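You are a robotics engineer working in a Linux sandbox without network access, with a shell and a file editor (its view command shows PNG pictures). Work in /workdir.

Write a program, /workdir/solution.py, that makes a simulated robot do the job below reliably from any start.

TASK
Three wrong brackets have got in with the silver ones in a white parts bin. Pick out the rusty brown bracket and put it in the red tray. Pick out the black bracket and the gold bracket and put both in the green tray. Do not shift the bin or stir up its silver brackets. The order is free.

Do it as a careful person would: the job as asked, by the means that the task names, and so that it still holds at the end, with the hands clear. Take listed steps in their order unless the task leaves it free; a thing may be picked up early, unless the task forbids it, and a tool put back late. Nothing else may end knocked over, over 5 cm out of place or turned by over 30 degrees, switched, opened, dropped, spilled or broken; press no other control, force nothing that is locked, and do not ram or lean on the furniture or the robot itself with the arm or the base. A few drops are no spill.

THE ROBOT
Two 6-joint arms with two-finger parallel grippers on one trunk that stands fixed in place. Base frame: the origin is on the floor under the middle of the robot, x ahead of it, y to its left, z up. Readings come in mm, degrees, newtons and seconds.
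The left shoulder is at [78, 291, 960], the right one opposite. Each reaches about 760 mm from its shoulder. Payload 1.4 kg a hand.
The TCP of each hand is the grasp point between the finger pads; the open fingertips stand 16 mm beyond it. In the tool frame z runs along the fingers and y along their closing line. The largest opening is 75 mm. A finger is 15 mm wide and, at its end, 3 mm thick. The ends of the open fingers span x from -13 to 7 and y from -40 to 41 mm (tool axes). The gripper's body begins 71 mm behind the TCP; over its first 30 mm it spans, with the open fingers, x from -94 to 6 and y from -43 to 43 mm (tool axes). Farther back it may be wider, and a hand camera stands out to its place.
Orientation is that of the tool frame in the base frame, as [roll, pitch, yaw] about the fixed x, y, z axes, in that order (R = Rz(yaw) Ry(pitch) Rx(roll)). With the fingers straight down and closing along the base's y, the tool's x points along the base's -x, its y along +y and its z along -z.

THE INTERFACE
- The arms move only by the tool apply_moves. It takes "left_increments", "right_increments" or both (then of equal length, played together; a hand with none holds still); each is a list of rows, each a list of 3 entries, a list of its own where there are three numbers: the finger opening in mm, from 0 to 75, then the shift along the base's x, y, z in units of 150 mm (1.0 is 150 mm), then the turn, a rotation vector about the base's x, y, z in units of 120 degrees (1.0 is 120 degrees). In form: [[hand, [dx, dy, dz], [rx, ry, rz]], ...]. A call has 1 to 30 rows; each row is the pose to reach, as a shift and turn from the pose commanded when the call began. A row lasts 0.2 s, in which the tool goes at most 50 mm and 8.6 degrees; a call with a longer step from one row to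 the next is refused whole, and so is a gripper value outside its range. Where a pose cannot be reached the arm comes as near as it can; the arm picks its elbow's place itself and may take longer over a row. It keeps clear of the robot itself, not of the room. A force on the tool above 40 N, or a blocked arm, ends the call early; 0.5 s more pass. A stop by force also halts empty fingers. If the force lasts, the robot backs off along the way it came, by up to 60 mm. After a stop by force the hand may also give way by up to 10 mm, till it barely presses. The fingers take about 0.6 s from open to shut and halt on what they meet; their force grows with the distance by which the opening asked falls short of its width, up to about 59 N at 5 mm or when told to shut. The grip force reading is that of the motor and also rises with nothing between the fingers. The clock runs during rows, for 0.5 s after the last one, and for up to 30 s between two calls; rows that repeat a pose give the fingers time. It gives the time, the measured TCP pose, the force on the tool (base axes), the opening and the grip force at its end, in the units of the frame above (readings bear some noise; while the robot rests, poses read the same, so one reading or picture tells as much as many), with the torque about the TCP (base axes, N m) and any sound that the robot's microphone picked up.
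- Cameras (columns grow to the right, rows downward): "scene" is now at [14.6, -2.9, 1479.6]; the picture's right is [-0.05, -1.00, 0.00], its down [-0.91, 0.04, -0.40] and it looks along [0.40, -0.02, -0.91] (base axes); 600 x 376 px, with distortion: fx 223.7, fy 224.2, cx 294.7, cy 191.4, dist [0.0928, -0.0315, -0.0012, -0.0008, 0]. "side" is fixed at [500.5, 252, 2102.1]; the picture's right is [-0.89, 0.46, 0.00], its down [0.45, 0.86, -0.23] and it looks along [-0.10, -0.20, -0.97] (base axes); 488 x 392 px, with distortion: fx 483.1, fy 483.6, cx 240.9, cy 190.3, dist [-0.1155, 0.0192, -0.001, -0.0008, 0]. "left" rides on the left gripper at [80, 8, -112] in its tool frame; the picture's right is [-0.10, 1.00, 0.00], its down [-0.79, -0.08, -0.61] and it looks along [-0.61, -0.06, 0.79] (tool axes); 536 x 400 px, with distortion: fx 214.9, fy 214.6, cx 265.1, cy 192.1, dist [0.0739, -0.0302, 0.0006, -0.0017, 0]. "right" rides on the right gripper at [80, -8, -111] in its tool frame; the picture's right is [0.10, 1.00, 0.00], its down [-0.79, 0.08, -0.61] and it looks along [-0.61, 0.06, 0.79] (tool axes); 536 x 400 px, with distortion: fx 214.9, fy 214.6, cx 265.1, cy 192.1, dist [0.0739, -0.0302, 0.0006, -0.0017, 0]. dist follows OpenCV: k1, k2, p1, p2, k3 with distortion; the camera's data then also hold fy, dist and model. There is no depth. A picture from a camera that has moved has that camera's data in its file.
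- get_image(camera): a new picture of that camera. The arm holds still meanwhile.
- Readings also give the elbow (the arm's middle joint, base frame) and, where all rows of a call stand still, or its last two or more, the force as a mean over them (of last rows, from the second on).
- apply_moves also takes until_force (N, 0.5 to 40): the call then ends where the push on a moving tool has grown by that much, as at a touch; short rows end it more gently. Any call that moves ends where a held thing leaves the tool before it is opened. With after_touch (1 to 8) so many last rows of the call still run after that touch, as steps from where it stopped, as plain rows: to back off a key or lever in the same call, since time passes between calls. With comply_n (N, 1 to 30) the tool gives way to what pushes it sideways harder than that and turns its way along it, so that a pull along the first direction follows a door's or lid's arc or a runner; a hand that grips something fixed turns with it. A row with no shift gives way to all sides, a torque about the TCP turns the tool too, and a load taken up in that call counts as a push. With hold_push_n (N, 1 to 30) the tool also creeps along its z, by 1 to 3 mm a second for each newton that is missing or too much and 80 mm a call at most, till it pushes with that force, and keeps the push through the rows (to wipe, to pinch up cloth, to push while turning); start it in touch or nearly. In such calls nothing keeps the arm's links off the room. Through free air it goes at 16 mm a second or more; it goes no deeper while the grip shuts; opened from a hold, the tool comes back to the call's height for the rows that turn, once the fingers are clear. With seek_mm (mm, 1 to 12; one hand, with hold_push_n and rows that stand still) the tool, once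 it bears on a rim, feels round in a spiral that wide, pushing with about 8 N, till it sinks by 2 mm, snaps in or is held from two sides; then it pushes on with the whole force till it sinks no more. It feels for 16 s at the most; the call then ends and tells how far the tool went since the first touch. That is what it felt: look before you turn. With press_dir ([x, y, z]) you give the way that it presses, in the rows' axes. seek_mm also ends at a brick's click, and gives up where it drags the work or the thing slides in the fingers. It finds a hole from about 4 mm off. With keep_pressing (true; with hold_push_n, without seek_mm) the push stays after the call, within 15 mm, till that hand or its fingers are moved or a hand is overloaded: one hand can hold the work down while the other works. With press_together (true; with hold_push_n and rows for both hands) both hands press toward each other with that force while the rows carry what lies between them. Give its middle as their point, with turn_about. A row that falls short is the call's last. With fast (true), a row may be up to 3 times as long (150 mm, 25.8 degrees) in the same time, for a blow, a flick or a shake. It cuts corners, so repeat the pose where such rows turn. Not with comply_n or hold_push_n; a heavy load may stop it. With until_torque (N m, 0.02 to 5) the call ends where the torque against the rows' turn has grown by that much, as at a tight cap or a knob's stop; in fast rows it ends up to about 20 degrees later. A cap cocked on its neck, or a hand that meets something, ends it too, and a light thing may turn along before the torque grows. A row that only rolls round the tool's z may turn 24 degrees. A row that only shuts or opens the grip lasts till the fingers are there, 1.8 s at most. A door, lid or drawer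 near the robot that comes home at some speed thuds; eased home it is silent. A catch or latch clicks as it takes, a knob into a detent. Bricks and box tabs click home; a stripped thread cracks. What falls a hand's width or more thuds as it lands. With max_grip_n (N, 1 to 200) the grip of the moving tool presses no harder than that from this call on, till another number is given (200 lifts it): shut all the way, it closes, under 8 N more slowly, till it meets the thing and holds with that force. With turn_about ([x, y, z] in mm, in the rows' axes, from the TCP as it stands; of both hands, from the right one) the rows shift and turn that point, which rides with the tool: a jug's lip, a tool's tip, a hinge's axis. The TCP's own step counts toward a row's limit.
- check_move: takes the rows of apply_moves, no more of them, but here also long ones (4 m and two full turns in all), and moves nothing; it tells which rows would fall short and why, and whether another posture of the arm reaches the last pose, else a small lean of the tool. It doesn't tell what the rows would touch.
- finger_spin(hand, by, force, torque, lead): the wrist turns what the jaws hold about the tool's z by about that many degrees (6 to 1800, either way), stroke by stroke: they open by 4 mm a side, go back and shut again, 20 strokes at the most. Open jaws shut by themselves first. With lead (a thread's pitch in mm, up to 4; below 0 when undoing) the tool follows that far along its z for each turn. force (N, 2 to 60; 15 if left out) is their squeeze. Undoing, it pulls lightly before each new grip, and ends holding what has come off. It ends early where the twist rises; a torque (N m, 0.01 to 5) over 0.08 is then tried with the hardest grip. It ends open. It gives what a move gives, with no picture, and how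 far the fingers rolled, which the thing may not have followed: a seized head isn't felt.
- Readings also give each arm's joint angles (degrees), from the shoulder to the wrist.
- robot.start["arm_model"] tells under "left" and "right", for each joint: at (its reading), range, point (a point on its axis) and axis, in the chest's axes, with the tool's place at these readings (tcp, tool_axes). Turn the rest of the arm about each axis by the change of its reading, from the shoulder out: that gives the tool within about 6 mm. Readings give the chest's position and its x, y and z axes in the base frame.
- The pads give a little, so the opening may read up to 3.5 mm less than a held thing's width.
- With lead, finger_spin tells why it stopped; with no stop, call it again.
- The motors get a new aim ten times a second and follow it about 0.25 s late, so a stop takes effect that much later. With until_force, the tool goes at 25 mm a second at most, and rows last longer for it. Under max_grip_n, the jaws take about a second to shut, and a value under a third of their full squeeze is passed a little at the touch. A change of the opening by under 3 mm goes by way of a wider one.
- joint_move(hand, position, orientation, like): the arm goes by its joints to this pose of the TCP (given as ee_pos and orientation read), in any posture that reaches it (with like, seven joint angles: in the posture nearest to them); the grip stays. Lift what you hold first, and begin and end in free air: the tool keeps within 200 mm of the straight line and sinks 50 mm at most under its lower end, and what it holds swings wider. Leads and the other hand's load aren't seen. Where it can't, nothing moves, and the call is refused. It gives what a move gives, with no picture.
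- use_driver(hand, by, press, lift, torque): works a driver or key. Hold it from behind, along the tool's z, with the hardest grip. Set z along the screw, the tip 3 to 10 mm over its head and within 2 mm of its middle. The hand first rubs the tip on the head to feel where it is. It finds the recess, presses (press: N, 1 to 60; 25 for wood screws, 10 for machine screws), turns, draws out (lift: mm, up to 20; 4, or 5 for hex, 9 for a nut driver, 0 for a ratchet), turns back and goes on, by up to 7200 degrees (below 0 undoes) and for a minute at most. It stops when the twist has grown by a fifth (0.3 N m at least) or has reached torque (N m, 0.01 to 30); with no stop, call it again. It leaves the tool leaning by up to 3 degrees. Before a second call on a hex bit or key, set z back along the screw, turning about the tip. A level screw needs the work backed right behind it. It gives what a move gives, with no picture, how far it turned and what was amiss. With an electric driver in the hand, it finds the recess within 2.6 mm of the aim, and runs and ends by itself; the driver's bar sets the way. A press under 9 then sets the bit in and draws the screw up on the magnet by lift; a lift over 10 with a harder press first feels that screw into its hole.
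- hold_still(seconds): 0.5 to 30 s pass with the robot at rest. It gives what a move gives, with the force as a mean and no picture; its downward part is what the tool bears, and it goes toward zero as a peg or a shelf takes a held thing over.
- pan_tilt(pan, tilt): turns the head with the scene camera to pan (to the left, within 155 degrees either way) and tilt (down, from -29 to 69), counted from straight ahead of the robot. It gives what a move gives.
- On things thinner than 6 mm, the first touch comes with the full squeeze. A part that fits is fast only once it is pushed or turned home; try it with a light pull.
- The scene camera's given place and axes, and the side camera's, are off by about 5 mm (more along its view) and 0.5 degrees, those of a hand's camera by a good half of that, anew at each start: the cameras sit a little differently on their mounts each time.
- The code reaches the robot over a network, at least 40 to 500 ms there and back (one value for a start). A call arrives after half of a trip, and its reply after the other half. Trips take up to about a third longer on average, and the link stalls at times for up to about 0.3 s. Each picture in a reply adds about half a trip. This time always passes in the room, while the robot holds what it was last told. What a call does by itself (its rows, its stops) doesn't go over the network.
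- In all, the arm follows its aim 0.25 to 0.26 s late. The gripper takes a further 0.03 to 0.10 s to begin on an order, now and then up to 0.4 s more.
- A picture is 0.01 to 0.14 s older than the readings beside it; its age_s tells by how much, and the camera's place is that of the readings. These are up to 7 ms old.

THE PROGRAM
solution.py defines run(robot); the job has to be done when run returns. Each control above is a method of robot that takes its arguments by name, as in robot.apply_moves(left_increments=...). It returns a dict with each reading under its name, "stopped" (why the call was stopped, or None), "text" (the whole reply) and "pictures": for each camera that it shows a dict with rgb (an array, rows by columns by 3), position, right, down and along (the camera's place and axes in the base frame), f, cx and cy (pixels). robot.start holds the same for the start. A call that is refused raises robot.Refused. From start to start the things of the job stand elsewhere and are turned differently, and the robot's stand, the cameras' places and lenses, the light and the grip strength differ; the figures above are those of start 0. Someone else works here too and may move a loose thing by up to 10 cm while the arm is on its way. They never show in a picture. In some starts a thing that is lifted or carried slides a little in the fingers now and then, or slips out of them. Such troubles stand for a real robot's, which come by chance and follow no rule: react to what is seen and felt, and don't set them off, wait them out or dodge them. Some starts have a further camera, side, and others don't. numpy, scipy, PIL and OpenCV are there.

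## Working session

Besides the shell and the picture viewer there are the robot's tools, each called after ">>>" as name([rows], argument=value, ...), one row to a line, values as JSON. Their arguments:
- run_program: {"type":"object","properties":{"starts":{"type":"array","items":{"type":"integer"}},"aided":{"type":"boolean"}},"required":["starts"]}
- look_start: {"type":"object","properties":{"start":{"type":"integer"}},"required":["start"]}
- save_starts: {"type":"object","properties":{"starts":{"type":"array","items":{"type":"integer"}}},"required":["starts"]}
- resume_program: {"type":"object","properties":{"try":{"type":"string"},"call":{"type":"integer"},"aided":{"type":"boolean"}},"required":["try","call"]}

Start 0 reads:
clock: 0.0
left_ee_pos: [293.7, 160.9, 1023.9]
left_orientation: [180.0, 0.5, 179.9]
left_contact_force: [-0.1, -0.8, -0.6]
left_torque: [0.05, 0.03, 0.03]
left_grip_width: 74.7
left_grip_force: 0.0
left_joint angles: [26.8, 8.7, 0.0, 85.1, 85.7, 90.3, 26.6]
left_elbow: [112.2, 272.9, 1222.1]
right_ee_pos: [259.8, -79.5, 999.6]
right_orientation: [179.5, -0.2, -179.8]
right_contact_force: [0.0, -0.2, 0.4]
right_torque: [0.0, -0.03, -0.01]
right_grip_width: 75.1
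right_grip_force: 0.1
right_joint angles: [41.9, 12.4, 0.0, 86.3, 81.1, 89.5, 41.6]
right_elbow: [116.7, -249.3, 1217.0]
chest position: [0.2, 0.1, 960.2]
chest axes: [[1.0, -0.0002, 0.0], [0.0002, 1.0, 0.0], [0.0, 0.0, 1.0]]
head pan, tilt: [-2.8, 66.1]
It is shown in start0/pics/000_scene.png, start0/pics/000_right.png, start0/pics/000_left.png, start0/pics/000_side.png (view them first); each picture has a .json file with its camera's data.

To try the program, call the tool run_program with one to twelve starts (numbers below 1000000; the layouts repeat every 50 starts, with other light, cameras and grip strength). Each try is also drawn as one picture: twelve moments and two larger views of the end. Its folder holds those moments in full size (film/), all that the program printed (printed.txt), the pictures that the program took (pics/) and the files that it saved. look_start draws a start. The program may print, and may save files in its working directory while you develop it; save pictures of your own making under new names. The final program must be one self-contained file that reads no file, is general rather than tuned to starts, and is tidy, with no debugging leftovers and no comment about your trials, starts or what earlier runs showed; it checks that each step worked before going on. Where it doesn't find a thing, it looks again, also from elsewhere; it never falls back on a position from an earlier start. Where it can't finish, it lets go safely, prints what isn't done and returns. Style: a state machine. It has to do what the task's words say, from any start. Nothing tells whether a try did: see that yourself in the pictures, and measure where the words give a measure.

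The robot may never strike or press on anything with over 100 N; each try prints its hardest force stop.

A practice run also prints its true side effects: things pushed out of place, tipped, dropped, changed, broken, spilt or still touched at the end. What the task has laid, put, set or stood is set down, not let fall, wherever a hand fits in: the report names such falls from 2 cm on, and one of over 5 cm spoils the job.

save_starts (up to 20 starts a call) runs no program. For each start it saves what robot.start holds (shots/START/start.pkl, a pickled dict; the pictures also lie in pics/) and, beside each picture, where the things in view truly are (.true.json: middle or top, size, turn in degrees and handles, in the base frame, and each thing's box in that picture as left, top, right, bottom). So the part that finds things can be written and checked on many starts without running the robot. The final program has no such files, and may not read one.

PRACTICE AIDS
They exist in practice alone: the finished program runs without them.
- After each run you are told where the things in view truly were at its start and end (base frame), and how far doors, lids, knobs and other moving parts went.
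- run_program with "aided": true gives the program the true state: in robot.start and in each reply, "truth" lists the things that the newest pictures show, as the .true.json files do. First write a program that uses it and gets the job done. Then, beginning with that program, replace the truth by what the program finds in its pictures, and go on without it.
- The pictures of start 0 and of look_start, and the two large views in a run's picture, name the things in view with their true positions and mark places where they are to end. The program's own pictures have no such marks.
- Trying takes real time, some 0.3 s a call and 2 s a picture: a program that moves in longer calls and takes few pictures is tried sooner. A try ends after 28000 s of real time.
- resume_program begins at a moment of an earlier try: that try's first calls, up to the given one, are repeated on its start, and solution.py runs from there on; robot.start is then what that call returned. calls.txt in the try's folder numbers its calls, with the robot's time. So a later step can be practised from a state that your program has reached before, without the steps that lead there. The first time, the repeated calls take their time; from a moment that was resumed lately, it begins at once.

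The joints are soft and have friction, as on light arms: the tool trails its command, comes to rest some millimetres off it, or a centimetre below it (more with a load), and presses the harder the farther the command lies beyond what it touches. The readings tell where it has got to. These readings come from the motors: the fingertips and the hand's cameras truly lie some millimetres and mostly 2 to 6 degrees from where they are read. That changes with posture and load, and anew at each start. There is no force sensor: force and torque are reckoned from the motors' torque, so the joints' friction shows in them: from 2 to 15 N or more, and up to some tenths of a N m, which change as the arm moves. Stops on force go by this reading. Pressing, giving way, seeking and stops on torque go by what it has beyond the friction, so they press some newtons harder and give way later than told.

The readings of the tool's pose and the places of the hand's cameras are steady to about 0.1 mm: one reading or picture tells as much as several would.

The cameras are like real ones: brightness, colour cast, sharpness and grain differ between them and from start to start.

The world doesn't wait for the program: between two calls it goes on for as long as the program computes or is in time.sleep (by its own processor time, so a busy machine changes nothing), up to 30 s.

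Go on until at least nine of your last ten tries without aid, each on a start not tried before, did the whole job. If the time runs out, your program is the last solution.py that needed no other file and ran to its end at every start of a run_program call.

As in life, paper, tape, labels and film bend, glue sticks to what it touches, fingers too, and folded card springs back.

```bash
cd /workdir; ls -laR . | head -50; cat start0/pics/*.json; nproc; python3 -c "import cv2, scipy, numpy; print(cv2.__version__, scipy.__version__, numpy.__version__)"; pip list 2>/dev/null
```

```text
.:
total 16
drwxr-xr-x  4 agent agent 4096 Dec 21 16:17 .
drwxr-xr-x 22 root  root  4096 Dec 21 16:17 ..
drwxr-xr-x  2 agent agent 4096 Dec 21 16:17 pics
drwxr-xr-x  3 agent agent 4096 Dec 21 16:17 start0

./pics:
total 8
drwxr-xr-x 2 agent agent 4096 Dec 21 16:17 .
drwxr-xr-x 4 agent agent 4096 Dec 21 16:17 ..

./start0:
total 12
drwxr-xr-x 3 agent agent 4096 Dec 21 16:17 .
drwxr-xr-x 4 agent agent 4096 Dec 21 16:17 ..
drwxr-xr-x 2 agent agent 4096 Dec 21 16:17 pics

./start0/pics:
total 1184
drwxr-xr-x 2 agent agent   4096 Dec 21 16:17 .
drwxr-xr-x 3 agent agent   4096 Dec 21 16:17 ..
-rw-r--r-- 1 agent agent    275 Jan  1  1970 000_left.json
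-rw-r--r-- 1 agent agent 281244 Jan  1  1970 000_left.png
-rw-r--r-- 1 agent agent    272 Jan  1  1970 000_right.json
-rw-r--r-- 1 agent agent 283355 Jan  1  1970 000_right.png
-rw-r--r-- 1 agent agent    274 Jan  1  1970 000_scene.json
-rw-r--r-- 1 agent agent 303090 Jan  1  1970 000_scene.png
-rw-r--r-- 1 agent agent    275 Jan  1  1970 000_side.json
-rw-r--r-- 1 agent agent 313079 Jan  1  1970 000_side.png
{"position": [213.0, 168.3, 1134.7], "right": [0.0994, 0.9951, 0.0012], "down": [0.7821, -0.0788, 0.6181], "along": [0.6152, -0.0605, -0.7861], "f": 214.9, "cx": 265.1, "cy": 192.1, "fy": 214.6, "dist": [0.0739, -0.0302, 0.0006, -0.0017, 0], "model": "radial", "age_s": 0.03}{"position": [180.1, -89.3, 1111.1], "right": [-0.1021, 0.9947, 0.0097], "down": [0.7892, 0.0751, 0.6096], "along": [0.6056, 0.07, -0.7926], "f": 214.9, "cx": 265.1, "cy": 192.1, "fy": 214.6, "dist": [0.0739, -0.0302, 0.0006, -0.0017, 0], "model": "radial", "age_s": 0.02}{"position": [14.6, -2.9, 1479.6], "right": [-0.0484, -0.9988, 0.0], "down": [-0.9135, 0.0443, -0.4044], "along": [0.404, -0.0196, -0.9146], "f": 223.7, "cx": 294.7, "cy": 191.4, "fy": 224.2, "dist": [0.0928, -0.0315, -0.0012, -0.0008, 0], "model": "radial", "age_s": 0.038}{"position": [500.5, 252.0, 2102.1], "right": [-0.8873, 0.4612, 0.0], "down": [0.4493, 0.8645, -0.2252], "along": [-0.1039, -0.1998, -0.9743], "f": 483.1, "cx": 240.9, "cy": 190.3, "fy": 483.6, "dist": [-0.1155, 0.0192, -0.001, -0.0008, 0], "model": "radial", "age_s": 0.086}2
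4.12.0 1.16.1 2.3.5
```

View /workdir/start0/pics/000_scene.png

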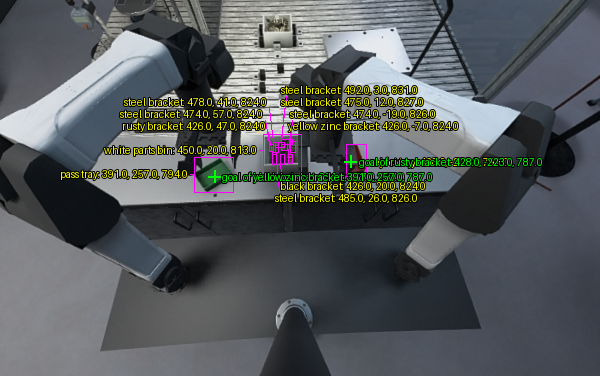

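View /workdir/start0/pics/000_right.png

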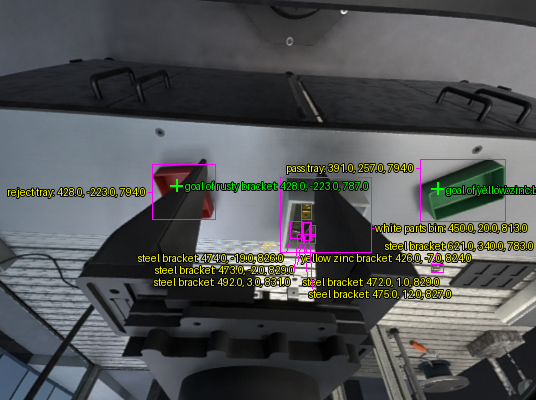

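View /workdir/start0/pics/000_left.png

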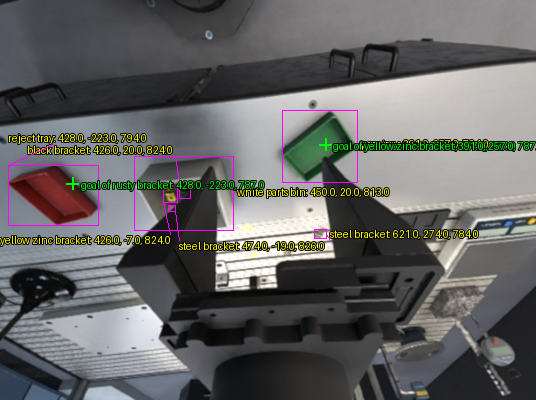

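View /workdir/start0/pics/000_side.png

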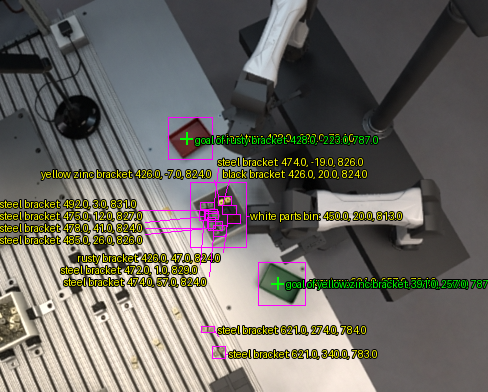

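>>> save_starts(starts=[0,1,2,3,4,5,6,7,8,9,10,11,12,13,14,15,16,17,18,19])

```text
shots/0: start.pkl, pics/000_scene.true.json, pics/000_right.true.json, pics/000_left.true.json, pics/000_side.true.json
shots/1: start.pkl, pics/000_scene.true.json, pics/000_right.true.json, pics/000_left.true.json, pics/000_side.true.json
shots/2: start.pkl, pics/000_scene.true.json, pics/000_right.true.json, pics/000_left.true.json, pics/000_side.true.json
shots/3: start.pkl, pics/000_scene.true.json, pics/000_right.true.json, pics/000_left.true.json, pics/000_side.true.json
shots/4: start.pkl, pics/000_scene.true.json, pics/000_right.true.json, pics/000_left.true.json, pics/000_side.true.json
shots/5: start.pkl, pics/000_scene.true.json, pics/000_right.true.json, pics/000_left.true.json, pics/000_side.true.json
shots/6: start.pkl, pics/000_scene.true.json, pics/000_right.true.json, pics/000_left.true.json, pics/000_side.true.json
shots/7: start.pkl, pics/000_scene.true.json, pics/000_right.true.json, pics/000_left.true.json, pics/000_side.true.json
shots/8: start.pkl, pics/000_scene.true.json, pics/000_right.true.json, pics/000_left.true.json, pics/000_side.true.json
shots/9: start.pkl, pics/000_scene.true.json, pics/000_right.true.json, pics/000_left.true.json, pics/000_side.true.json
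shots/10: start.pkl, pics/000_scene.true.json, pics/000_right.true.json, pics/000_left.true.json, pics/000_side.true.json
shots/11: start.pkl, pics/000_scene.true.json, pics/000_right.true.json, pics/000_left.true.json, pics/000_side.true.json
shots/12: start.pkl, pics/000_scene.true.json, pics/000_right.true.json, pics/000_left.true.json, pics/000_side.true.json
shots/13: start.pkl, pics/000_scene.true.json, pics/000_right.true.json, pics/000_left.true.json, pics/000_side.true.json
shots/14: start.pkl, pics/000_scene.true.json, pics/000_right.true.json, pics/000_left.true.json, pics/000_side.true.json
shots/15: start.pkl, pics/000_scene.true.json, pics/000_right.true.json, pics/000_left.true.json, pics/000_side.true.json
shots/16: start.pkl, pics/000_scene.true.json, pics/000_right.true.json, pics/000_left.true.json, pics/000_side.true.json
shots/17: start.pkl, pics/000_scene.true.json, pics/000_right.true.json, pics/000_left.true.json, pics/000_side.true.json
shots/18: start.pkl, pics/000_scene.true.json, pics/000_right.true.json, pics/000_left.true.json, pics/000_side.true.json
shots/19: start.pkl, pics/000_scene.true.json, pics/000_right.true.json, pics/000_left.true.json, pics/000_side.true.json
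```

```bash
cd /workdir; ls -R shots/0; cat shots/0/pics/000_side.true.json; echo; python3 -c "
import pickle
s=pickle.load(open('shots/0/start.pkl','rb'))
for k,v in s.items():
    if k=='pictures':
        for c,p in v.items(): print(c,{a:(b if a!='rgb' else b.shape) for a,b in p.items()})
    else: print(k,':',v)
"
```

```text
shots/0:
pics
start.pkl

shots/0/pics:
000_left.json
000_left.png
000_left.true.json
000_right.json
000_right.png
000_right.true.json
000_scene.json
000_scene.png
000_scene.true.json
000_side.json
000_side.png
000_side.true.json
{"time_s": 0.0, "things": [{"name": "black bracket", "centre": [426.0, 20.0, 824.0], "size": [34.0, 14.0, 9.0], "yaw": 0.0, "tilt": 0, "foot_top_z": [820.0, 829.0], "box": [222, 205, 236, 214]}, {"name": "pass tray", "centre": [391.0, 257.0, 794.0], "size": [105.0, 75.0, 28.0], "yaw": 125.0, "tilt": 0, "foot_top_z": [780.0, 808.0], "box": [258, 262, 305, 305]}, {"name": "yellow zinc bracket", "centre": [426.0, -7.0, 824.0], "size": [34.0, 14.0, 9.0], "yaw": 0.0, "tilt": 0, "foot_top_z": [820.0, 829.0], "box": [218, 196, 231, 205]}, {"name": "rusty bracket", "centre": [426.0, 47.0, 824.0], "size": [34.0, 14.0, 9.0], "yaw": 0.0, "tilt": 0, "foot_top_z": [820.0, 829.0], "box": [227, 214, 240, 223]}, {"name": "reject tray", "centre": [428.0, -223.0, 794.0], "size": [105.0, 75.0, 28.0], "yaw": 8.0, "tilt": 0, "foot_top_z": [780.0, 808.0], "box": [168, 117, 212, 159]}, {"name": "steel bracket", "centre": [474.0, -19.0, 826.0], "size": [34.0, 14.0, 9.0], "yaw": -13.0, "tilt": 0, "foot_top_z": [822.0, 831.0], "box": [200, 202, 214, 209]}, {"name": "steel bracket", "centre": [473.0, -2.0, 829.0], "size": [34.0, 14.0, 9.0], "yaw": 153.0, "tilt": 90, "foot_top_z": [822.0, 836.0]}, {"name": "steel bracket", "centre": [472.0, 1.0,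 829.0], "size": [34.0, 14.0, 9.0], "yaw": 153.0, "tilt": 90, "foot_top_z": [822.0, 836.0], "box": [204, 209, 217, 213]}, {"name": "steel bracket", "centre": [474.0, 57.0, 824.0], "size": [34.0, 14.0, 9.0], "yaw": -179.0, "tilt": 0, "foot_top_z": [820.0, 829.0], "box": [213, 225, 226, 236]}, {"name": "white parts bin", "centre": [450.0, 20.0, 813.0], "size": [127.0, 120.0, 66.0], "yaw": -90.0, "tilt": 0, "foot_top_z": [780.0, 846.0], "box": [190, 182, 246, 247]}, {"name": "steel bracket", "centre": [475.0, 12.0, 827.0], "size": [34.0, 14.0, 9.0], "yaw": 165.0, "tilt": 3, "foot_top_z": [822.0, 832.0], "box": [205, 211, 218, 219]}, {"name": "steel bracket", "centre": [478.0, 41.0, 824.0], "size": [34.0, 14.0, 9.0], "yaw": 177.0, "tilt": 180, "foot_top_z": [820.0, 829.0], "box": [208, 221, 222, 230]}, {"name": "steel bracket", "centre": [492.0, 3.0, 831.0], "size": [34.0, 14.0, 9.0], "yaw": 85.0, "tilt": 64, "foot_top_z": [820.0, 842.0], "box": [199, 210, 208, 220]}, {"name": "steel bracket", "centre": [485.0, 26.0, 826.0], "size": [34.0, 14.0, 9.0], "yaw": -93.0, "tilt": 175, "foot_top_z": [820.0, 832.0], "box": [207, 217, 215, 228]}, {"name": "steel bracket", "centre": [621.0, 274.0, 784.0], "size": [34.0, 14.0, 9.0], "yaw": -26.0, "tilt": 21, "foot_top_z": [773.0, 795.0], "box": [201, 326, 214, 332]}, {"name": "steel bracket", "centre": [621.0, 340.0, 783.0], "size": [34.0, 14.0, 9.0], "yaw": 8.0, "tilt": 17, "foot_top_z": [773.0, 792.0], "box": [212, 346, 225, 358]}]}
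stopped : None
text : clock: 0.0
left_ee_pos: [293.7, 160.9, 1023.9]
left_orientation: [180.0, 0.5, 179.9]
left_contact_force: [-0.1, -0.8, -0.6]
left_torque: [0.05, 0.03, 0.03]
left_grip_width: 74.7
left_grip_force: 0.0
left_joint angles: [26.8, 8.7, 0.0, 85.1, 85.7, 90.3, 26.6]
left_elbow: [112.2, 272.9, 1222.1]
right_ee_pos: [259.8, -79.5, 999.6]
right_orientation: [179.5, -0.2, -179.8]
right_contact_force: [0.0, -0.2, 0.4]
right_torque: [0.0, -0.03, -0.01]
right_grip_width: 75.1
right_grip_force: 0.1
right_joint angles: [41.9, 12.4, 0.0, 86.3, 81.1, 89.5, 41.6]
right_elbow: [116.7, -249.3, 1217.0]
chest position: [0.2, 0.1, 960.2]
chest axes: [[1.0, -0.0002, 0.0], [0.0002, 1.0, 0.0], [0.0, 0.0, 1.0]]
head pan, tilt: [-2.8, 66.1]
clock : 0.0
left_ee_pos : [293.7, 160.9, 1023.9]
left_orientation : [180.0, 0.5, 179.9]
left_contact_force : [-0.1, -0.8, -0.6]
left_torque : [0.05, 0.03, 0.03]
left_grip_width : 74.7
left_grip_force : 0.0
left_joint angles : [26.8, 8.7, 0.0, 85.1, 85.7, 90.3, 26.6]
left_elbow : [112.2, 272.9, 1222.1]
right_ee_pos : [259.8, -79.5, 999.6]
right_orientation : [179.5, -0.2, -179.8]
right_contact_force : [0.0, -0.2, 0.4]
right_torque : [0.0, -0.03, -0.01]
right_grip_width : 75.1
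right_grip_force : 0.1
right_joint angles : [41.9, 12.4, 0.0, 86.3, 81.1, 89.5, 41.6]
right_elbow : [116.7, -249.3, 1217.0]
chest position : [0.2, 0.1, 960.2]
chest axes : [[1.0, -0.0002, 0.0], [0.0002, 1.0, 0.0], [0.0, 0.0, 1.0]]
head pan, tilt : [-2.8, 66.1]
scene {'position': array([  14.6,   -2.9, 1479.6]), 'right': array([-0.0484, -0.9988,  0.    ]), 'down': array([-0.9135,  0.0443, -0.4044]), 'along': array([ 0.404 , -0.0196, -0.9146]), 'f': 223.7, 'cx': 294.7, 'cy': 191.4, 'fy': 224.2, 'dist': array([ 0.0928, -0.0315, -0.0012, -0.0008,  0.    ]), 'model': 'radial', 'age_s': 0.038, 'rgb': (376, 600, 3)}
right {'position': array([ 180.1,  -89.3, 1111.1]), 'right': array([-0.1021,  0.9947,  0.0097]), 'down': array([0.7892, 0.0751, 0.6096]), 'along': array([ 0.6056,  0.07  , -0.7926]), 'f': 214.9, 'cx': 265.1, 'cy': 192.1, 'fy': 214.6, 'dist': array([ 0.0739, -0.0302,  0.0006, -0.0017,  0.    ]), 'model': 'radial', 'age_s': 0.02, 'rgb': (400, 536, 3)}
left {'position': array([ 213. ,  168.3, 1134.7]), 'right': array([0.0994, 0.9951, 0.0012]), 'down': array([ 0.7821, -0.0788,  0.6181]), 'along': array([ 0.6152, -0.0605, -0.7861]), 'f': 214.9, 'cx': 265.1, 'cy': 192.1, 'fy': 214.6, 'dist': array([ 0.0739, -0.0302,  0.0006, -0.0017,  0.    ]), 'model': 'radial', 'age_s': 0.03, 'rgb': (400, 536, 3)}
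side {'position': array([ 500.5,  252. , 2102.1]), 'right': array([-0.8873,  0.4612,  0.    ]), 'down': array([ 0.4493,  0.8645, -0.2252]), 'along': array([-0.1039, -0.1998, -0.9743]), 'f': 483.1, 'cx': 240.9, 'cy': 190.3, 'fy': 483.6, 'dist': array([-0.1155,  0.0192, -0.001 , -0.0008,  0.    ]), 'model': 'radial', 'age_s': 0.086, 'rgb': (392, 488, 3)}
arm_model : {'left': {'at': [26.76, 8.74, 0.0, 85.05, 85.75, 90.25, 26.63], 'range': [[-148.0, 173.0], [-88.0, 118.0], [0.0, 0.0], [2.0, 175.0], [-88.0, 88.0], [2.0, 178.0], [-118.0, 118.0]], 'point': [[60.0, 300.0, -40.9], [77.8, 291.0, 0.0], [77.8, 291.0, 0.0], [113.7, 272.9, 260.9], [335.5, 161.0, 304.6], [371.3, 143.0, 230.9], [336.4, 160.8, 195.3]], 'axis': [[0.0, 0.0, -1.0], [0.4503, 0.8929, 0.0], [0.0, 0.0, 0.0], [0.4503, 0.8929, 0.0], [0.4503, 0.8929, 0.0], [0.8929, -0.4503, 0.008], [-0.0091, -0.0003, 1.0]], 'slides': [False, False, False, False, False, False, False], 'tcp': [293.6, 160.9, 63.9], 'tool_axes': [[-1.0, 0.0023, -0.0091], [0.0023, 1.0, 0.0004], [0.0091, 0.0003, -1.0]]}, 'right': {'at': [41.89, 12.42, 0.0, 86.28, 81.09, 89.49, 41.64], 'range': [[-148.0, 173.0], [-88.0, 118.0], [0.0, 0.0], [2.0, 175.0], [-88.0, 88.0], [2.0, 178.0], [-118.0, 118.0]], 'point': [[60.0, -300.0, -40.9], [74.9, -286.6, 0.0], [74.9, -286.6, 0.0], [117.2, -248.7, 257.8], [304.2, -81.0, 280.1], [333.8, -54.4, 206.2], [304.3, -80.5, 170.8]], 'axis': [[0.0, 0.0, 1.0], [-0.6676, 0.7445, 0.0], [0.0, 0.0, 0.0], [-0.6676, 0.7445, 0.0], [-0.6676, 0.7445, 0.0], [-0.7445, -0.6676, -0.0037], [-0.0032, 0.0091, -1.0]], 'slides': [False, False, False, False, False, False, False], 'tcp': [259.9, -79.5, 39.9], 'tool_axes': [[-1.0, -0.0043, 0.0032], [-0.0042, 1.0, 0.0091], [-0.0032, 0.0091, -1.0]]}}
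```

>>> save_starts(starts=[20,21,22,23,24,25,26,27,28,29])

```text
shots/20: start.pkl, pics/000_scene.true.json, pics/000_right.true.json, pics/000_left.true.json, pics/000_side.true.json
shots/21: start.pkl, pics/000_scene.true.json, pics/000_right.true.json, pics/000_left.true.json, pics/000_side.true.json
shots/22: start.pkl, pics/000_scene.true.json, pics/000_right.true.json, pics/000_left.true.json, pics/000_side.true.json
shots/23: start.pkl, pics/000_scene.true.json, pics/000_right.true.json, pics/000_left.true.json, pics/000_side.true.json
shots/24: start.pkl, pics/000_scene.true.json, pics/000_right.true.json, pics/000_left.true.json, pics/000_side.true.json
shots/25: start.pkl, pics/000_scene.true.json, pics/000_right.true.json, pics/000_left.true.json, pics/000_side.true.json
shots/26: start.pkl, pics/000_scene.true.json, pics/000_right.true.json, pics/000_left.true.json, pics/000_side.true.json
shots/27: start.pkl, pics/000_scene.true.json, pics/000_right.true.json, pics/000_left.true.json, pics/000_side.true.json
shots/28: start.pkl, pics/000_scene.true.json, pics/000_right.true.json, pics/000_left.true.json, pics/000_side.true.json
shots/29: start.pkl, pics/000_scene.true.json, pics/000_right.true.json, pics/000_left.true.json, pics/000_side.true.json
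```

```bash
cd /workdir; mkdir -p dev; cat > dev/summ.py <<'E'
import pickle, json, glob, numpy as np
def truth(s):
    T={}
    out=[]
    for f in sorted(glob.glob(f'shots/{s}/pics/*.true.json')):
        for t in json.load(open(f))['things']:
            k=(t['name'],tuple(t['centre']))
            if k not in T: T[k]=t; out.append(t)
    return out
if __name__=='__main__':
  for s in range(30):
    st=pickle.load(open(f'shots/{s}/start.pkl','rb'))
    print('---',s,list(st['pictures']),st['left_ee_pos'],st['right_ee_pos'],st['chest position'],st['head pan, tilt'])
    T=truth(s)
    for t in sorted(T,key=lambda t:t['name']):
        if t['name']!='steel bracket': print('   ',t['name'],t['centre'],t['size'],t['yaw'],t['tilt'],t['foot_top_z'])
    print('    steel',sum(t['name']=='steel bracket' for t in T))
E
python3 dev/summ.py
```

```text
--- 0 ['scene', 'right', 'left', 'side'] [293.7, 160.9, 1023.9] [259.8, -79.5, 999.6] [0.2, 0.1, 960.2] [-2.8, 66.1]
    black bracket [426.0, 20.0, 824.0] [34.0, 14.0, 9.0] 0.0 0 [820.0, 829.0]
    pass tray [391.0, 257.0, 794.0] [105.0, 75.0, 28.0] 125.0 0 [780.0, 808.0]
    reject tray [428.0, -223.0, 794.0] [105.0, 75.0, 28.0] 8.0 0 [780.0, 808.0]
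    rusty bracket [426.0, 47.0, 824.0] [34.0, 14.0, 9.0] 0.0 0 [820.0, 829.0]
    white parts bin [450.0, 20.0, 813.0] [127.0, 120.0, 66.0] -90.0 0 [780.0, 846.0]
    yellow zinc bracket [426.0, -7.0, 824.0] [34.0, 14.0, 9.0] 0.0 0 [820.0, 829.0]
    steel 10
--- 1 ['scene', 'right', 'left', 'side'] [292.4, 160.6, 1000.9] [264.9, -60.9, 1021.7] [-0.0, -0.0, 960.0] [22.8, 46.7]
    black bracket [426.0, 70.0, 824.0] [34.0, 14.0, 9.0] 0.0 0 [820.0, 829.0]
    pass tray [466.0, 313.0, 794.0] [105.0, 75.0, 28.0] -46.0 0 [780.0, 808.0]
    reject tray [511.0, -165.0, 794.0] [105.0, 75.0, 28.0] 83.0 0 [780.0, 808.0]
    rusty bracket [426.0, 97.0, 824.0] [34.0, 14.0, 9.0] 0.0 0 [820.0, 829.0]
    white parts bin [450.0, 70.0, 813.0] [127.0, 120.0, 66.0] -90.0 0 [780.0, 846.0]
    yellow zinc bracket [426.0, 43.0, 824.0] [34.0, 14.0, 9.0] 0.0 0 [820.0, 829.0]
    steel 10
--- 2 ['scene', 'right', 'left', 'side'] [258.8, 85.8, 1001.7] [298.2, -146.8, 998.9] [-0.1, -0.0, 959.9] [-13.4, 50.3]
    black bracket [476.0, -30.0, 824.0] [34.0, 14.0, 9.0] 0.0 0 [820.0, 829.0]
    pass tray [529.0, 153.0, 794.0] [105.0, 75.0, 28.0] 12.0 0 [780.0, 808.0]
    reject tray [491.0, -188.0, 794.0] [105.0, 75.0, 28.0] 51.0 0 [780.0, 808.0]
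    rusty bracket [476.0, -3.0, 824.0] [34.0, 14.0, 9.0] 0.0 0 [820.0, 829.0]
    white parts bin [500.0, -30.0, 813.0] [127.0, 120.0, 66.0] -90.0 0 [780.0, 846.0]
    yellow zinc bracket [476.0, -57.0, 824.0] [34.0, 14.0, 9.0] 0.0 0 [820.0, 829.0]
    steel 9
--- 3 ['scene', 'right', 'left', 'side'] [305.9, 250.8, 999.0] [264.9, -69.2, 999.3] [0.2, -0.1, 960.0] [13.0, 50.4]
    black bracket [426.0, 70.0, 824.0] [34.0, 14.0, 9.0] 0.0 0 [820.0, 829.0]
    pass tray [439.0, 355.0, 794.0] [105.0, 75.0, 28.0] 162.0 0 [780.0, 808.0]
    reject tray [390.0, -174.0, 794.0] [105.0, 75.0, 28.0] 156.0 0 [780.0, 808.0]
    rusty bracket [426.0, 97.0, 824.0] [34.0, 14.0, 9.0] 0.0 0 [820.0, 829.0]
    white parts bin [450.0, 70.0, 813.0] [127.0, 120.0, 66.0] -90.0 0 [780.0, 846.0]
    yellow zinc bracket [426.0, 43.0, 824.0] [34.0, 14.0, 9.0] 0.0 0 [820.0, 829.0]
    steel 10
--- 4 ['scene', 'right', 'left', 'side'] [297.2, 154.0, 999.4] [262.8, -70.7, 1000.2] [-0.2, 0.0, 959.9] [-2.5, 53.5]
    black bracket [426.0, 20.0, 824.0] [34.0, 14.0, 9.0] 0.0 0 [820.0, 829.0]
    pass tray [379.0, 201.0, 794.0] [105.0, 75.0, 28.0] -144.0 0 [780.0, 808.0]
    reject tray [479.0, -135.0, 794.0] [105.0, 75.0, 28.0] -130.0 0 [780.0, 808.0]
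    rusty bracket [426.0, 47.0, 824.0] [34.0, 14.0, 9.0] 0.0 0 [820.0, 829.0]
    white parts bin [450.0, 20.0, 813.0] [127.0, 120.0, 66.0] -90.0 0 [780.0, 846.0]
    yellow zinc bracket [426.0, -7.0, 824.0] [34.0, 14.0, 9.0] 0.0 0 [820.0, 829.0]
    steel 10
--- 5 ['scene', 'right', 'left', 'side'] [297.0, 154.3, 999.3] [253.6, -96.9, 1022.0] [-0.1, -0.0, 960.0] [11.0, 62.0]
    black bracket [526.0, 20.0, 824.0] [34.0, 14.0, 9.0] 0.0 0 [820.0, 829.0]
    pass tray [642.0, 174.0, 794.0] [105.0, 75.0, 28.0] -35.0 0 [780.0, 808.0]
    reject tray [448.0, -213.0, 794.0] [105.0, 75.0, 28.0] -150.0 0 [780.0, 808.0]
    rusty bracket [526.0, 47.0, 824.0] [34.0, 14.0, 9.0] 0.0 0 [820.0, 829.0]
    white parts bin [550.0, 20.0, 813.0] [127.0, 120.0, 66.0] -90.0 0 [780.0, 846.0]
    yellow zinc bracket [526.0, -7.0, 824.0] [34.0, 14.0, 9.0] 0.0 0 [820.0, 829.0]
    steel 8
--- 6 ['scene', 'right', 'left', 'side'] [283.6, 177.2, 998.8] [264.9, -62.3, 999.6] [0.0, -0.0, 959.9] [16.5, 58.5]
    black bracket [426.0, 20.0, 824.0] [34.0, 14.0, 9.0] 0.0 0 [820.0, 829.0]
    pass tray [470.0, 308.0, 794.0] [105.0, 75.0, 28.0] 102.0 0 [780.0, 808.0]
    reject tray [437.0, -139.0, 794.0] [105.0, 75.0, 28.0] -73.0 0 [780.0, 808.0]
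    rusty bracket [426.0, 47.0, 824.0] [34.0, 14.0, 9.0] 0.0 0 [820.0, 829.0]
    white parts bin [450.0, 20.0, 813.0] [127.0, 120.0, 66.0] -90.0 0 [780.0, 846.0]
    yellow zinc bracket [426.0, -7.0, 824.0] [34.0, 14.0, 9.0] 0.0 0 [820.0, 829.0]
    steel 10
--- 7 ['scene', 'right', 'left', 'side'] [301.7, 139.0, 999.5] [256.4, -95.8, 998.8] [0.0, 0.1, 959.9] [6.1, 65.4]
    black bracket [476.0, 20.0, 824.0] [34.0, 14.0, 9.0] 0.0 0 [820.0, 829.0]
    pass tray [494.0, 182.0, 794.0] [105.0, 75.0, 28.0] -174.0 0 [780.0, 808.0]
    reject tray [461.0, -119.0, 794.0] [105.0, 75.0, 28.0] -101.0 0 [780.0, 808.0]
    rusty bracket [476.0, 47.0, 824.0] [34.0, 14.0, 9.0] 0.0 0 [820.0, 829.0]
    white parts bin [500.0, 20.0, 813.0] [127.0, 120.0, 66.0] -90.0 0 [780.0, 846.0]
    yellow zinc bracket [476.0, -7.0, 824.0] [34.0, 14.0, 9.0] 0.0 0 [820.0, 829.0]
    steel 10
--- 8 ['scene', 'right', 'left', 'side'] [286.6, 173.4, 999.3] [261.1, -82.6, 999.6] [0.1, 0.0, 960.0] [10.6, 45.4]
    black bracket [526.0, 20.0, 824.0] [34.0, 14.0, 9.0] 0.0 0 [820.0, 829.0]
    pass tray [471.0, 257.0, 794.0] [105.0, 75.0, 28.0] 136.0 0 [780.0, 808.0]
    reject tray [474.0, -217.0, 794.0] [105.0, 75.0, 28.0] -113.0 0 [780.0, 808.0]
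    rusty bracket [526.0, 47.0, 824.0] [34.0, 14.0, 9.0] 0.0 0 [820.0, 829.0]
    white parts bin [550.0, 20.0, 813.0] [127.0, 120.0, 66.0] -90.0 0 [780.0, 846.0]
    yellow zinc bracket [526.0, -7.0, 824.0] [34.0, 14.0, 9.0] 0.0 0 [820.0, 829.0]
    steel 8
--- 9 ['scene', 'right', 'left', 'side'] [296.0, 151.4, 1000.0] [262.2, -66.3, 999.8] [0.0, -0.2, 959.9] [18.3, 55.1]
    black bracket [426.0, 70.0, 824.0] [34.0, 14.0, 9.0] 0.0 0 [820.0, 829.0]
    pass tray [474.0, 277.0, 794.0] [105.0, 75.0, 28.0] -167.0 0 [780.0, 808.0]
    reject tray [517.0, -186.0, 794.0] [105.0, 75.0, 28.0] 112.0 0 [780.0, 808.0]
    rusty bracket [426.0, 97.0, 824.0] [34.0, 14.0, 9.0] 0.0 0 [820.0, 829.0]
    white parts bin [450.0, 70.0, 813.0] [127.0, 120.0, 66.0] -90.0 0 [780.0, 846.0]
    yellow zinc bracket [426.0, 43.0, 824.0] [34.0, 14.0, 9.0] 0.0 0 [820.0, 829.0]
    steel 10
--- 10 ['scene', 'right', 'left', 'side'] [255.0, 95.7, 1027.1] [258.9, -89.4, 999.0] [-0.0, 0.1, 960.0] [-13.5, 48.4]
    black bracket [526.0, 20.0, 824.0] [34.0, 14.0, 9.0] 0.0 0 [820.0, 829.0]
    pass tray [536.0, 272.0, 794.0] [105.0, 75.0, 28.0] 178.0 0 [780.0, 808.0]
    reject tray [466.0, -232.0, 794.0] [105.0, 75.0, 28.0] 113.0 0 [780.0, 808.0]
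    rusty bracket [526.0, 47.0, 824.0] [34.0, 14.0, 9.0] 0.0 0 [820.0, 829.0]
    white parts bin [550.0, 20.0, 813.0] [127.0, 120.0, 66.0] -90.0 0 [780.0, 846.0]
    yellow zinc bracket [526.0, -7.0, 824.0] [34.0, 14.0, 9.0] 0.0 0 [820.0, 829.0]
    steel 9
--- 11 ['scene', 'right', 'left', 'side'] [288.9, 166.2, 999.3] [255.4, -94.1, 999.7] [-0.1, -0.1, 959.8] [6.0, 52.2]
    black bracket [426.0, 20.0, 824.0] [34.0, 14.0, 9.0] 0.0 0 [820.0, 829.0]
    pass tray [473.0, 290.0, 794.0] [105.0, 75.0, 28.0] 110.0 0 [780.0, 808.0]
    reject tray [495.0, -135.0, 794.0] [105.0, 75.0, 28.0] -76.0 0 [780.0, 808.0]
    rusty bracket [426.0, 47.0, 824.0] [34.0, 14.0, 9.0] 0.0 0 [820.0, 829.0]
    white parts bin [450.0, 20.0, 813.0] [127.0, 120.0, 66.0] -90.0 0 [780.0, 846.0]
    yellow zinc bracket [426.0, -7.0, 824.0] [34.0, 14.0, 9.0] 0.0 0 [820.0, 829.0]
    steel 10
--- 12 ['scene', 'right', 'left', 'side'] [290.6, 166.1, 999.1] [267.1, -58.1, 999.7] [-0.1, 0.1, 959.9] [2.0, 55.6]
    black bracket [426.0, 70.0, 824.0] [34.0, 14.0, 9.0] 0.0 0 [820.0, 829.0]
    pass tray [423.0, 289.0, 794.0] [105.0, 75.0, 28.0] 112.0 0 [780.0, 808.0]
    reject tray [493.0, -125.0, 794.0] [105.0, 75.0, 28.0] 21.0 0 [780.0, 808.0]
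    rusty bracket [426.0, 97.0, 824.0] [34.0, 14.0, 9.0] 0.0 0 [820.0, 829.0]
    white parts bin [450.0, 70.0, 813.0] [127.0, 120.0, 66.0] -90.0 0 [780.0, 846.0]
    yellow zinc bracket [426.0, 43.0, 824.0] [34.0, 14.0, 9.0] 0.0 0 [820.0, 829.0]
    steel 10
--- 13 ['scene', 'right', 'left', 'side'] [292.3, 159.7, 999.9] [262.8, -77.5, 1000.6] [0.1, -0.1, 960.1] [-1.0, 53.7]
    black bracket [476.0, 20.0, 824.0] [34.0, 14.0, 9.0] 0.0 0 [820.0, 829.0]
    pass tray [552.0, 163.0, 794.0] [105.0, 75.0, 28.0] -86.0 0 [780.0, 808.0]
    reject tray [460.0, -170.0, 794.0] [105.0, 75.0, 28.0] 40.0 0 [780.0, 808.0]
    rusty bracket [476.0, 47.0, 824.0] [34.0, 14.0, 9.0] 0.0 0 [820.0, 829.0]
    white parts bin [500.0, 20.0, 813.0] [127.0, 120.0, 66.0] -90.0 0 [780.0, 846.0]
    yellow zinc bracket [476.0, -7.0, 824.0] [34.0, 14.0, 9.0] 0.0 0 [820.0, 829.0]
    steel 10
--- 14 ['scene', 'right', 'left', 'side'] [261.3, 81.7, 999.6] [287.3, -168.9, 998.8] [-0.0, -0.1, 959.9] [7.0, 43.3]
    black bracket [426.0, -30.0, 824.0] [34.0, 14.0, 9.0] 0.0 0 [820.0, 829.0]
    pass tray [563.0, 113.0, 794.0] [105.0, 75.0, 28.0] -43.0 0 [780.0, 808.0]
    reject tray [458.0, -242.0, 794.0] [105.0, 75.0, 28.0] 90.0 0 [780.0, 808.0]
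    rusty bracket [426.0, -3.0, 824.0] [34.0, 14.0, 9.0] 0.0 0 [820.0, 829.0]
    white parts bin [450.0, -30.0, 813.0] [127.0, 120.0, 66.0] -90.0 0 [780.0, 846.0]
    yellow zinc bracket [426.0, -57.0, 824.0] [34.0, 14.0, 9.0] 0.0 0 [820.0, 829.0]
    steel 10
--- 15 ['scene', 'right', 'left', 'side'] [293.9, 156.8, 999.7] [263.9, -74.6, 999.3] [0.1, -0.0, 960.1] [15.4, 54.2]
    black bracket [476.0, 70.0, 824.0] [34.0, 14.0, 9.0] 0.0 0 [820.0, 829.0]
    pass tray [563.0, 270.0, 794.0] [105.0, 75.0, 28.0] 68.0 0 [780.0, 808.0]
    reject tray [453.0, -74.0, 794.0] [105.0, 75.0, 28.0] -115.0 0 [780.0, 808.0]
    rusty bracket [476.0, 97.0, 824.0] [34.0, 14.0, 9.0] 0.0 0 [820.0, 829.0]
    white parts bin [500.0, 70.0, 813.0] [127.0, 120.0, 66.0] -90.0 0 [780.0, 846.0]
    yellow zinc bracket [476.0, 43.0, 824.0] [34.0, 14.0, 9.0] 0.0 0 [820.0, 829.0]
    steel 9
--- 16 ['scene', 'right', 'left', 'side'] [274.1, 190.9, 1028.6] [265.2, -67.1, 999.5] [0.0, 0.1, 960.1] [-2.9, 51.6]
    black bracket [426.0, 70.0, 824.0] [34.0, 14.0, 9.0] 0.0 0 [820.0, 829.0]
    pass tray [401.0, 321.0, 794.0] [105.0, 75.0, 28.0] 2.0 0 [780.0, 808.0]
    reject tray [537.0, -88.0, 794.0] [105.0, 75.0, 28.0] 127.0 0 [780.0, 808.0]
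    rusty bracket [426.0, 97.0, 824.0] [34.0, 14.0, 9.0] 0.0 0 [820.0, 829.0]
    white parts bin [450.0, 70.0, 813.0] [127.0, 120.0, 66.0] -90.0 0 [780.0, 846.0]
    yellow zinc bracket [426.0, 43.0, 824.0] [34.0, 14.0, 9.0] 0.0 0 [820.0, 829.0]
    steel 10
--- 17 ['scene', 'right', 'left', 'side'] [259.9, 86.7, 1028.1] [291.8, -158.7, 998.5] [0.2, -0.1, 960.0] [-8.2, 66.9]
    black bracket [476.0, -30.0, 824.0] [34.0, 14.0, 9.0] 0.0 0 [820.0, 829.0]
    pass tray [517.0, 120.0, 794.0] [105.0, 75.0, 28.0] -47.0 0 [780.0, 808.0]
    reject tray [434.0, -252.0, 794.0] [105.0, 75.0, 28.0] 48.0 0 [780.0, 808.0]
    rusty bracket [476.0, -3.0, 824.0] [34.0, 14.0, 9.0] 0.0 0 [820.0, 829.0]
    white parts bin [500.0, -30.0, 813.0] [127.0, 120.0, 66.0] -90.0 0 [780.0, 846.0]
    yellow zinc bracket [476.0, -57.0, 824.0] [34.0, 14.0, 9.0] 0.0 0 [820.0, 829.0]
    steel 9
--- 18 ['scene', 'right', 'left', 'side'] [260.6, 84.5, 999.0] [303.0, -148.0, 1002.8] [-0.0, 0.1, 960.0] [-8.7, 58.9]
    black bracket [476.0, -30.0, 824.0] [34.0, 14.0, 9.0] 0.0 0 [820.0, 829.0]
    pass tray [434.0, 174.0, 794.0] [105.0, 75.0, 28.0] -1.0 0 [780.0, 808.0]
    reject tray [446.0, -211.0, 794.0] [105.0, 75.0, 28.0] 124.0 0 [780.0, 808.0]
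    rusty bracket [476.0, -3.0, 824.0] [34.0, 14.0, 9.0] 0.0 0 [820.0, 829.0]
    white parts bin [500.0, -30.0, 813.0] [127.0, 120.0, 66.0] -90.0 0 [780.0, 846.0]
    yellow zinc bracket [476.0, -57.0, 824.0] [34.0, 14.0, 9.0] 0.0 0 [820.0, 829.0]
    steel 10
--- 19 ['scene', 'right', 'left', 'side'] [308.0, 131.8, 999.8] [311.7, -117.5, 999.5] [0.1, -0.1, 960.0] [13.3, 52.6]
    black bracket [426.0, 20.0, 824.0] [34.0, 14.0, 9.0] 0.0 0 [820.0, 829.0]
    pass tray [481.0, 247.0, 794.0] [105.0, 75.0, 28.0] 6.0 0 [780.0, 808.0]
    reject tray [498.0, -259.0, 794.0] [105.0, 75.0, 28.0] 173.0 0 [780.0, 808.0]
    rusty bracket [426.0, 47.0, 824.0] [34.0, 14.0, 9.0] 0.0 0 [820.0, 829.0]
    white parts bin [450.0, 20.0, 813.0] [127.0, 120.0, 66.0] -90.0 0 [780.0, 846.0]
    yellow zinc bracket [426.0, -7.0, 824.0] [34.0, 14.0, 9.0] 0.0 0 [820.0, 829.0]
    steel 10
--- 20 ['scene', 'right', 'left', 'side'] [305.8, 133.0, 999.8] [262.8, -76.2, 998.7] [-0.1, -0.0, 960.1] [1.1, 56.1]
    black bracket [426.0, 20.0, 824.0] [34.0, 14.0, 9.0] 0.0 0 [820.0, 829.0]
    pass tray [501.0, 253.0, 794.0] [105.0, 75.0, 28.0] 32.0 0 [780.0, 808.0]
    reject tray [362.0, -201.0, 794.0] [105.0, 75.0, 28.0] 145.0 0 [780.0, 808.0]
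    rusty bracket [426.0, 47.0, 824.0] [34.0, 14.0, 9.0] 0.0 0 [820.0, 829.0]
    white parts bin [450.0, 20.0, 813.0] [127.0, 120.0, 66.0] -90.0 0 [780.0, 846.0]
    yellow zinc bracket [426.0, -7.0, 824.0] [34.0, 14.0, 9.0] 0.0 0 [820.0, 829.0]
    steel 10
--- 21 ['scene', 'right', 'left', 'side'] [299.1, 148.7, 1000.4] [301.7, -139.7, 999.4] [0.1, -0.2, 959.8] [7.4, 53.6]
    black bracket [426.0, 20.0, 824.0] [34.0, 14.0, 9.0] 0.0 0 [820.0, 829.0]
    pass tray [359.0, 172.0, 794.0] [105.0, 75.0, 28.0] -30.0 0 [780.0, 808.0]
    reject tray [432.0, -196.0, 794.0] [105.0, 75.0, 28.0] -37.0 0 [780.0, 808.0]
    rusty bracket [426.0, 47.0, 824.0] [34.0, 14.0, 9.0] 0.0 0 [820.0, 829.0]
    white parts bin [450.0, 20.0, 813.0] [127.0, 120.0, 66.0] -90.0 0 [780.0, 846.0]
    yellow zinc bracket [426.0, -7.0, 824.0] [34.0, 14.0, 9.0] 0.0 0 [820.0, 829.0]
    steel 10
--- 22 ['scene', 'right', 'left', 'side'] [302.6, 144.0, 999.4] [299.7, -141.7, 999.2] [0.0, 0.1, 959.9] [-9.6, 68.8]
    black bracket [376.0, 20.0, 824.0] [34.0, 14.0, 9.0] 0.0 0 [820.0, 829.0]
    pass tray [411.0, 211.0, 794.0] [105.0, 75.0, 28.0] 41.0 0 [780.0, 808.0]
    reject tray [473.0, -183.0, 794.0] [105.0, 75.0, 28.0] -26.0 0 [780.0, 808.0]
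    rusty bracket [376.0, 47.0, 824.0] [34.0, 14.0, 9.0] 0.0 0 [820.0, 829.0]
    white parts bin [400.0, 20.0, 813.0] [127.0, 120.0, 66.0] -90.0 0 [780.0, 846.0]
    yellow zinc bracket [376.0, -7.0, 824.0] [34.0, 14.0, 9.0] 0.0 0 [820.0, 829.0]
    steel 10
--- 23 ['scene', 'right', 'left', 'side'] [297.5, 145.5, 999.4] [262.0, -78.3, 999.9] [0.3, -0.1, 960.1] [18.2, 68.8]
    black bracket [426.0, 20.0, 824.0] [34.0, 14.0, 9.0] 0.0 0 [820.0, 829.0]
    pass tray [397.0, 228.0, 794.0] [105.0, 75.0, 28.0] -6.0 0 [780.0, 808.0]
    reject tray [434.0, -147.0, 794.0] [105.0, 75.0, 28.0] -172.0 0 [780.0, 808.0]
    rusty bracket [426.0, 47.0, 824.0] [34.0, 14.0, 9.0] 0.0 0 [820.0, 829.0]
    white parts bin [450.0, 20.0, 813.0] [127.0, 120.0, 66.0] -90.0 0 [780.0, 846.0]
    yellow zinc bracket [426.0, -7.0, 824.0] [34.0, 14.0, 9.0] 0.0 0 [820.0, 829.0]
    steel 10
--- 24 ['scene', 'right', 'left', 'side'] [291.5, 160.9, 999.4] [262.7, -76.2, 999.7] [0.1, -0.1, 960.0] [2.0, 68.8]
    black bracket [426.0, 20.0, 824.0] [34.0, 14.0, 9.0] 0.0 0 [820.0, 829.0]
    pass tray [342.0, 258.0, 794.0] [105.0, 75.0, 28.0] -173.0 0 [780.0, 808.0]
    reject tray [566.0, -203.0, 794.0] [105.0, 75.0, 28.0] -7.0 0 [780.0, 808.0]
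    rusty bracket [426.0, 47.0, 824.0] [34.0, 14.0, 9.0] 0.0 0 [820.0, 829.0]
    white parts bin [450.0, 20.0, 813.0] [127.0, 120.0, 66.0] -90.0 0 [780.0, 846.0]
    yellow zinc bracket [426.0, -7.0, 824.0] [34.0, 14.0, 9.0] 0.0 0 [820.0, 829.0]
    steel 10
--- 25 ['scene', 'right', 'left', 'side'] [300.2, 146.2, 999.6] [296.5, -155.6, 999.5] [-0.1, -0.1, 959.9] [1.4, 54.8]
    black bracket [426.0, 20.0, 824.0] [34.0, 14.0, 9.0] 0.0 0 [820.0, 829.0]
    pass tray [355.0, 175.0, 794.0] [105.0, 75.0, 28.0] 18.0 0 [780.0, 808.0]
    reject tray [504.0, -188.0, 794.0] [105.0, 75.0, 28.0] -56.0 0 [780.0, 808.0]
    rusty bracket [426.0, 47.0, 824.0] [34.0, 14.0, 9.0] 0.0 0 [820.0, 829.0]
    white parts bin [450.0, 20.0, 813.0] [127.0, 120.0, 66.0] -90.0 0 [780.0, 846.0]
    yellow zinc bracket [426.0, -7.0, 824.0] [34.0, 14.0, 9.0] 0.0 0 [820.0, 829.0]
    steel 10
--- 26 ['scene', 'right', 'left', 'side'] [284.9, 174.8, 999.1] [261.5, -79.2, 1022.1] [0.0, 0.0, 960.1] [4.1, 66.6]
    black bracket [426.0, 70.0, 824.0] [34.0, 14.0, 9.0] 0.0 0 [820.0, 829.0]
    pass tray [406.0, 311.0, 794.0] [105.0, 75.0, 28.0] 53.0 0 [780.0, 808.0]
    reject tray [360.0, -89.0, 794.0] [105.0, 75.0, 28.0] -164.0 0 [780.0, 808.0]
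    rusty bracket [426.0, 97.0, 824.0] [34.0, 14.0, 9.0] 0.0 0 [820.0, 829.0]
    white parts bin [450.0, 70.0, 813.0] [127.0, 120.0, 66.0] -90.0 0 [780.0, 846.0]
    yellow zinc bracket [426.0, 43.0, 824.0] [34.0, 14.0, 9.0] 0.0 0 [820.0, 829.0]
    steel 10
--- 27 ['scene', 'right', 'left', 'side'] [294.5, 153.5, 999.7] [264.2, -70.2, 999.5] [0.0, 0.0, 959.8] [-10.3, 61.8]
    black bracket [476.0, 70.0, 824.0] [34.0, 14.0, 9.0] 0.0 0 [820.0, 829.0]
    pass tray [413.0, 273.0, 794.0] [105.0, 75.0, 28.0] -130.0 0 [780.0, 808.0]
    reject tray [459.0, -188.0, 794.0] [105.0, 75.0, 28.0] -166.0 0 [780.0, 808.0]
    rusty bracket [476.0, 97.0, 824.0] [34.0, 14.0, 9.0] 0.0 0 [820.0, 829.0]
    white parts bin [500.0, 70.0, 813.0] [127.0, 120.0, 66.0] -90.0 0 [780.0, 846.0]
    yellow zinc bracket [476.0, 43.0, 824.0] [34.0, 14.0, 9.0] 0.0 0 [820.0, 829.0]
    steel 10
--- 28 ['scene', 'right', 'left', 'side'] [252.7, 300.5, 998.8] [305.0, -300.4, 999.2] [0.1, -0.1, 960.0] [45.5, 68.8]
    black bracket [287.0, 315.0, 824.0] [34.0, 14.0, 9.0] 45.0 0 [820.0, 829.0]
    pass tray [136.0, 537.0, 794.0] [105.0, 75.0, 28.0] -118.0 0 [780.0, 808.0]
    reject tray [409.0, 93.0, 794.0] [105.0, 75.0, 28.0] 132.0 0 [780.0, 808.0]
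    rusty bracket [268.0, 334.0, 824.0] [34.0, 14.0, 9.0] 45.0 0 [820.0, 829.0]
    white parts bin [304.0, 332.0, 813.0] [127.0, 120.0, 66.0] -45.0 0 [780.0, 846.0]
    yellow zinc bracket [306.0, 296.0, 824.0] [34.0, 14.0, 9.0] 45.0 0 [820.0, 829.0]
    steel 10
--- 29 ['scene', 'right', 'left', 'side'] [296.6, 156.1, 999.4] [309.7, -124.1, 1000.2] [0.0, 0.1, 959.9] [3.0, 60.9]
    black bracket [426.0, 20.0, 824.0] [34.0, 14.0, 9.0] 0.0 0 [820.0, 829.0]
    pass tray [478.0, 270.0, 794.0] [105.0, 75.0, 28.0] 98.0 0 [780.0, 808.0]
    reject tray [392.0, -160.0, 794.0] [105.0, 75.0, 28.0] 70.0 0 [780.0, 808.0]
    rusty bracket [426.0, 47.0, 824.0] [34.0, 14.0, 9.0] 0.0 0 [820.0, 829.0]
    white parts bin [450.0, 20.0, 813.0] [127.0, 120.0, 66.0] -90.0 0 [780.0, 846.0]
    yellow zinc bracket [426.0, -7.0, 824.0] [34.0, 14.0, 9.0] 0.0 0 [820.0, 829.0]
    steel 10
```

```bash
cd /workdir; cat > dev/mont.py <<'E'
import pickle, cv2, numpy as np
ims=[]
for s in range(12):
    st=pickle.load(open(f'shots/{s}/start.pkl','rb'))
    im=st['pictures']['scene']['rgb'][:,:,::-1].copy()
    im=cv2.resize(im,(600,376))
    cv2.putText(im,str(s),(5,20),0,0.7,(0,255,255),2)
    ims.append(im)
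cv2.imwrite('dev/m.png',np.vstack([np.hstack(ims[i:i+3]) for i in range(0,12,3)]))
E
python3 dev/mont.py
```

```text
(no output)
```

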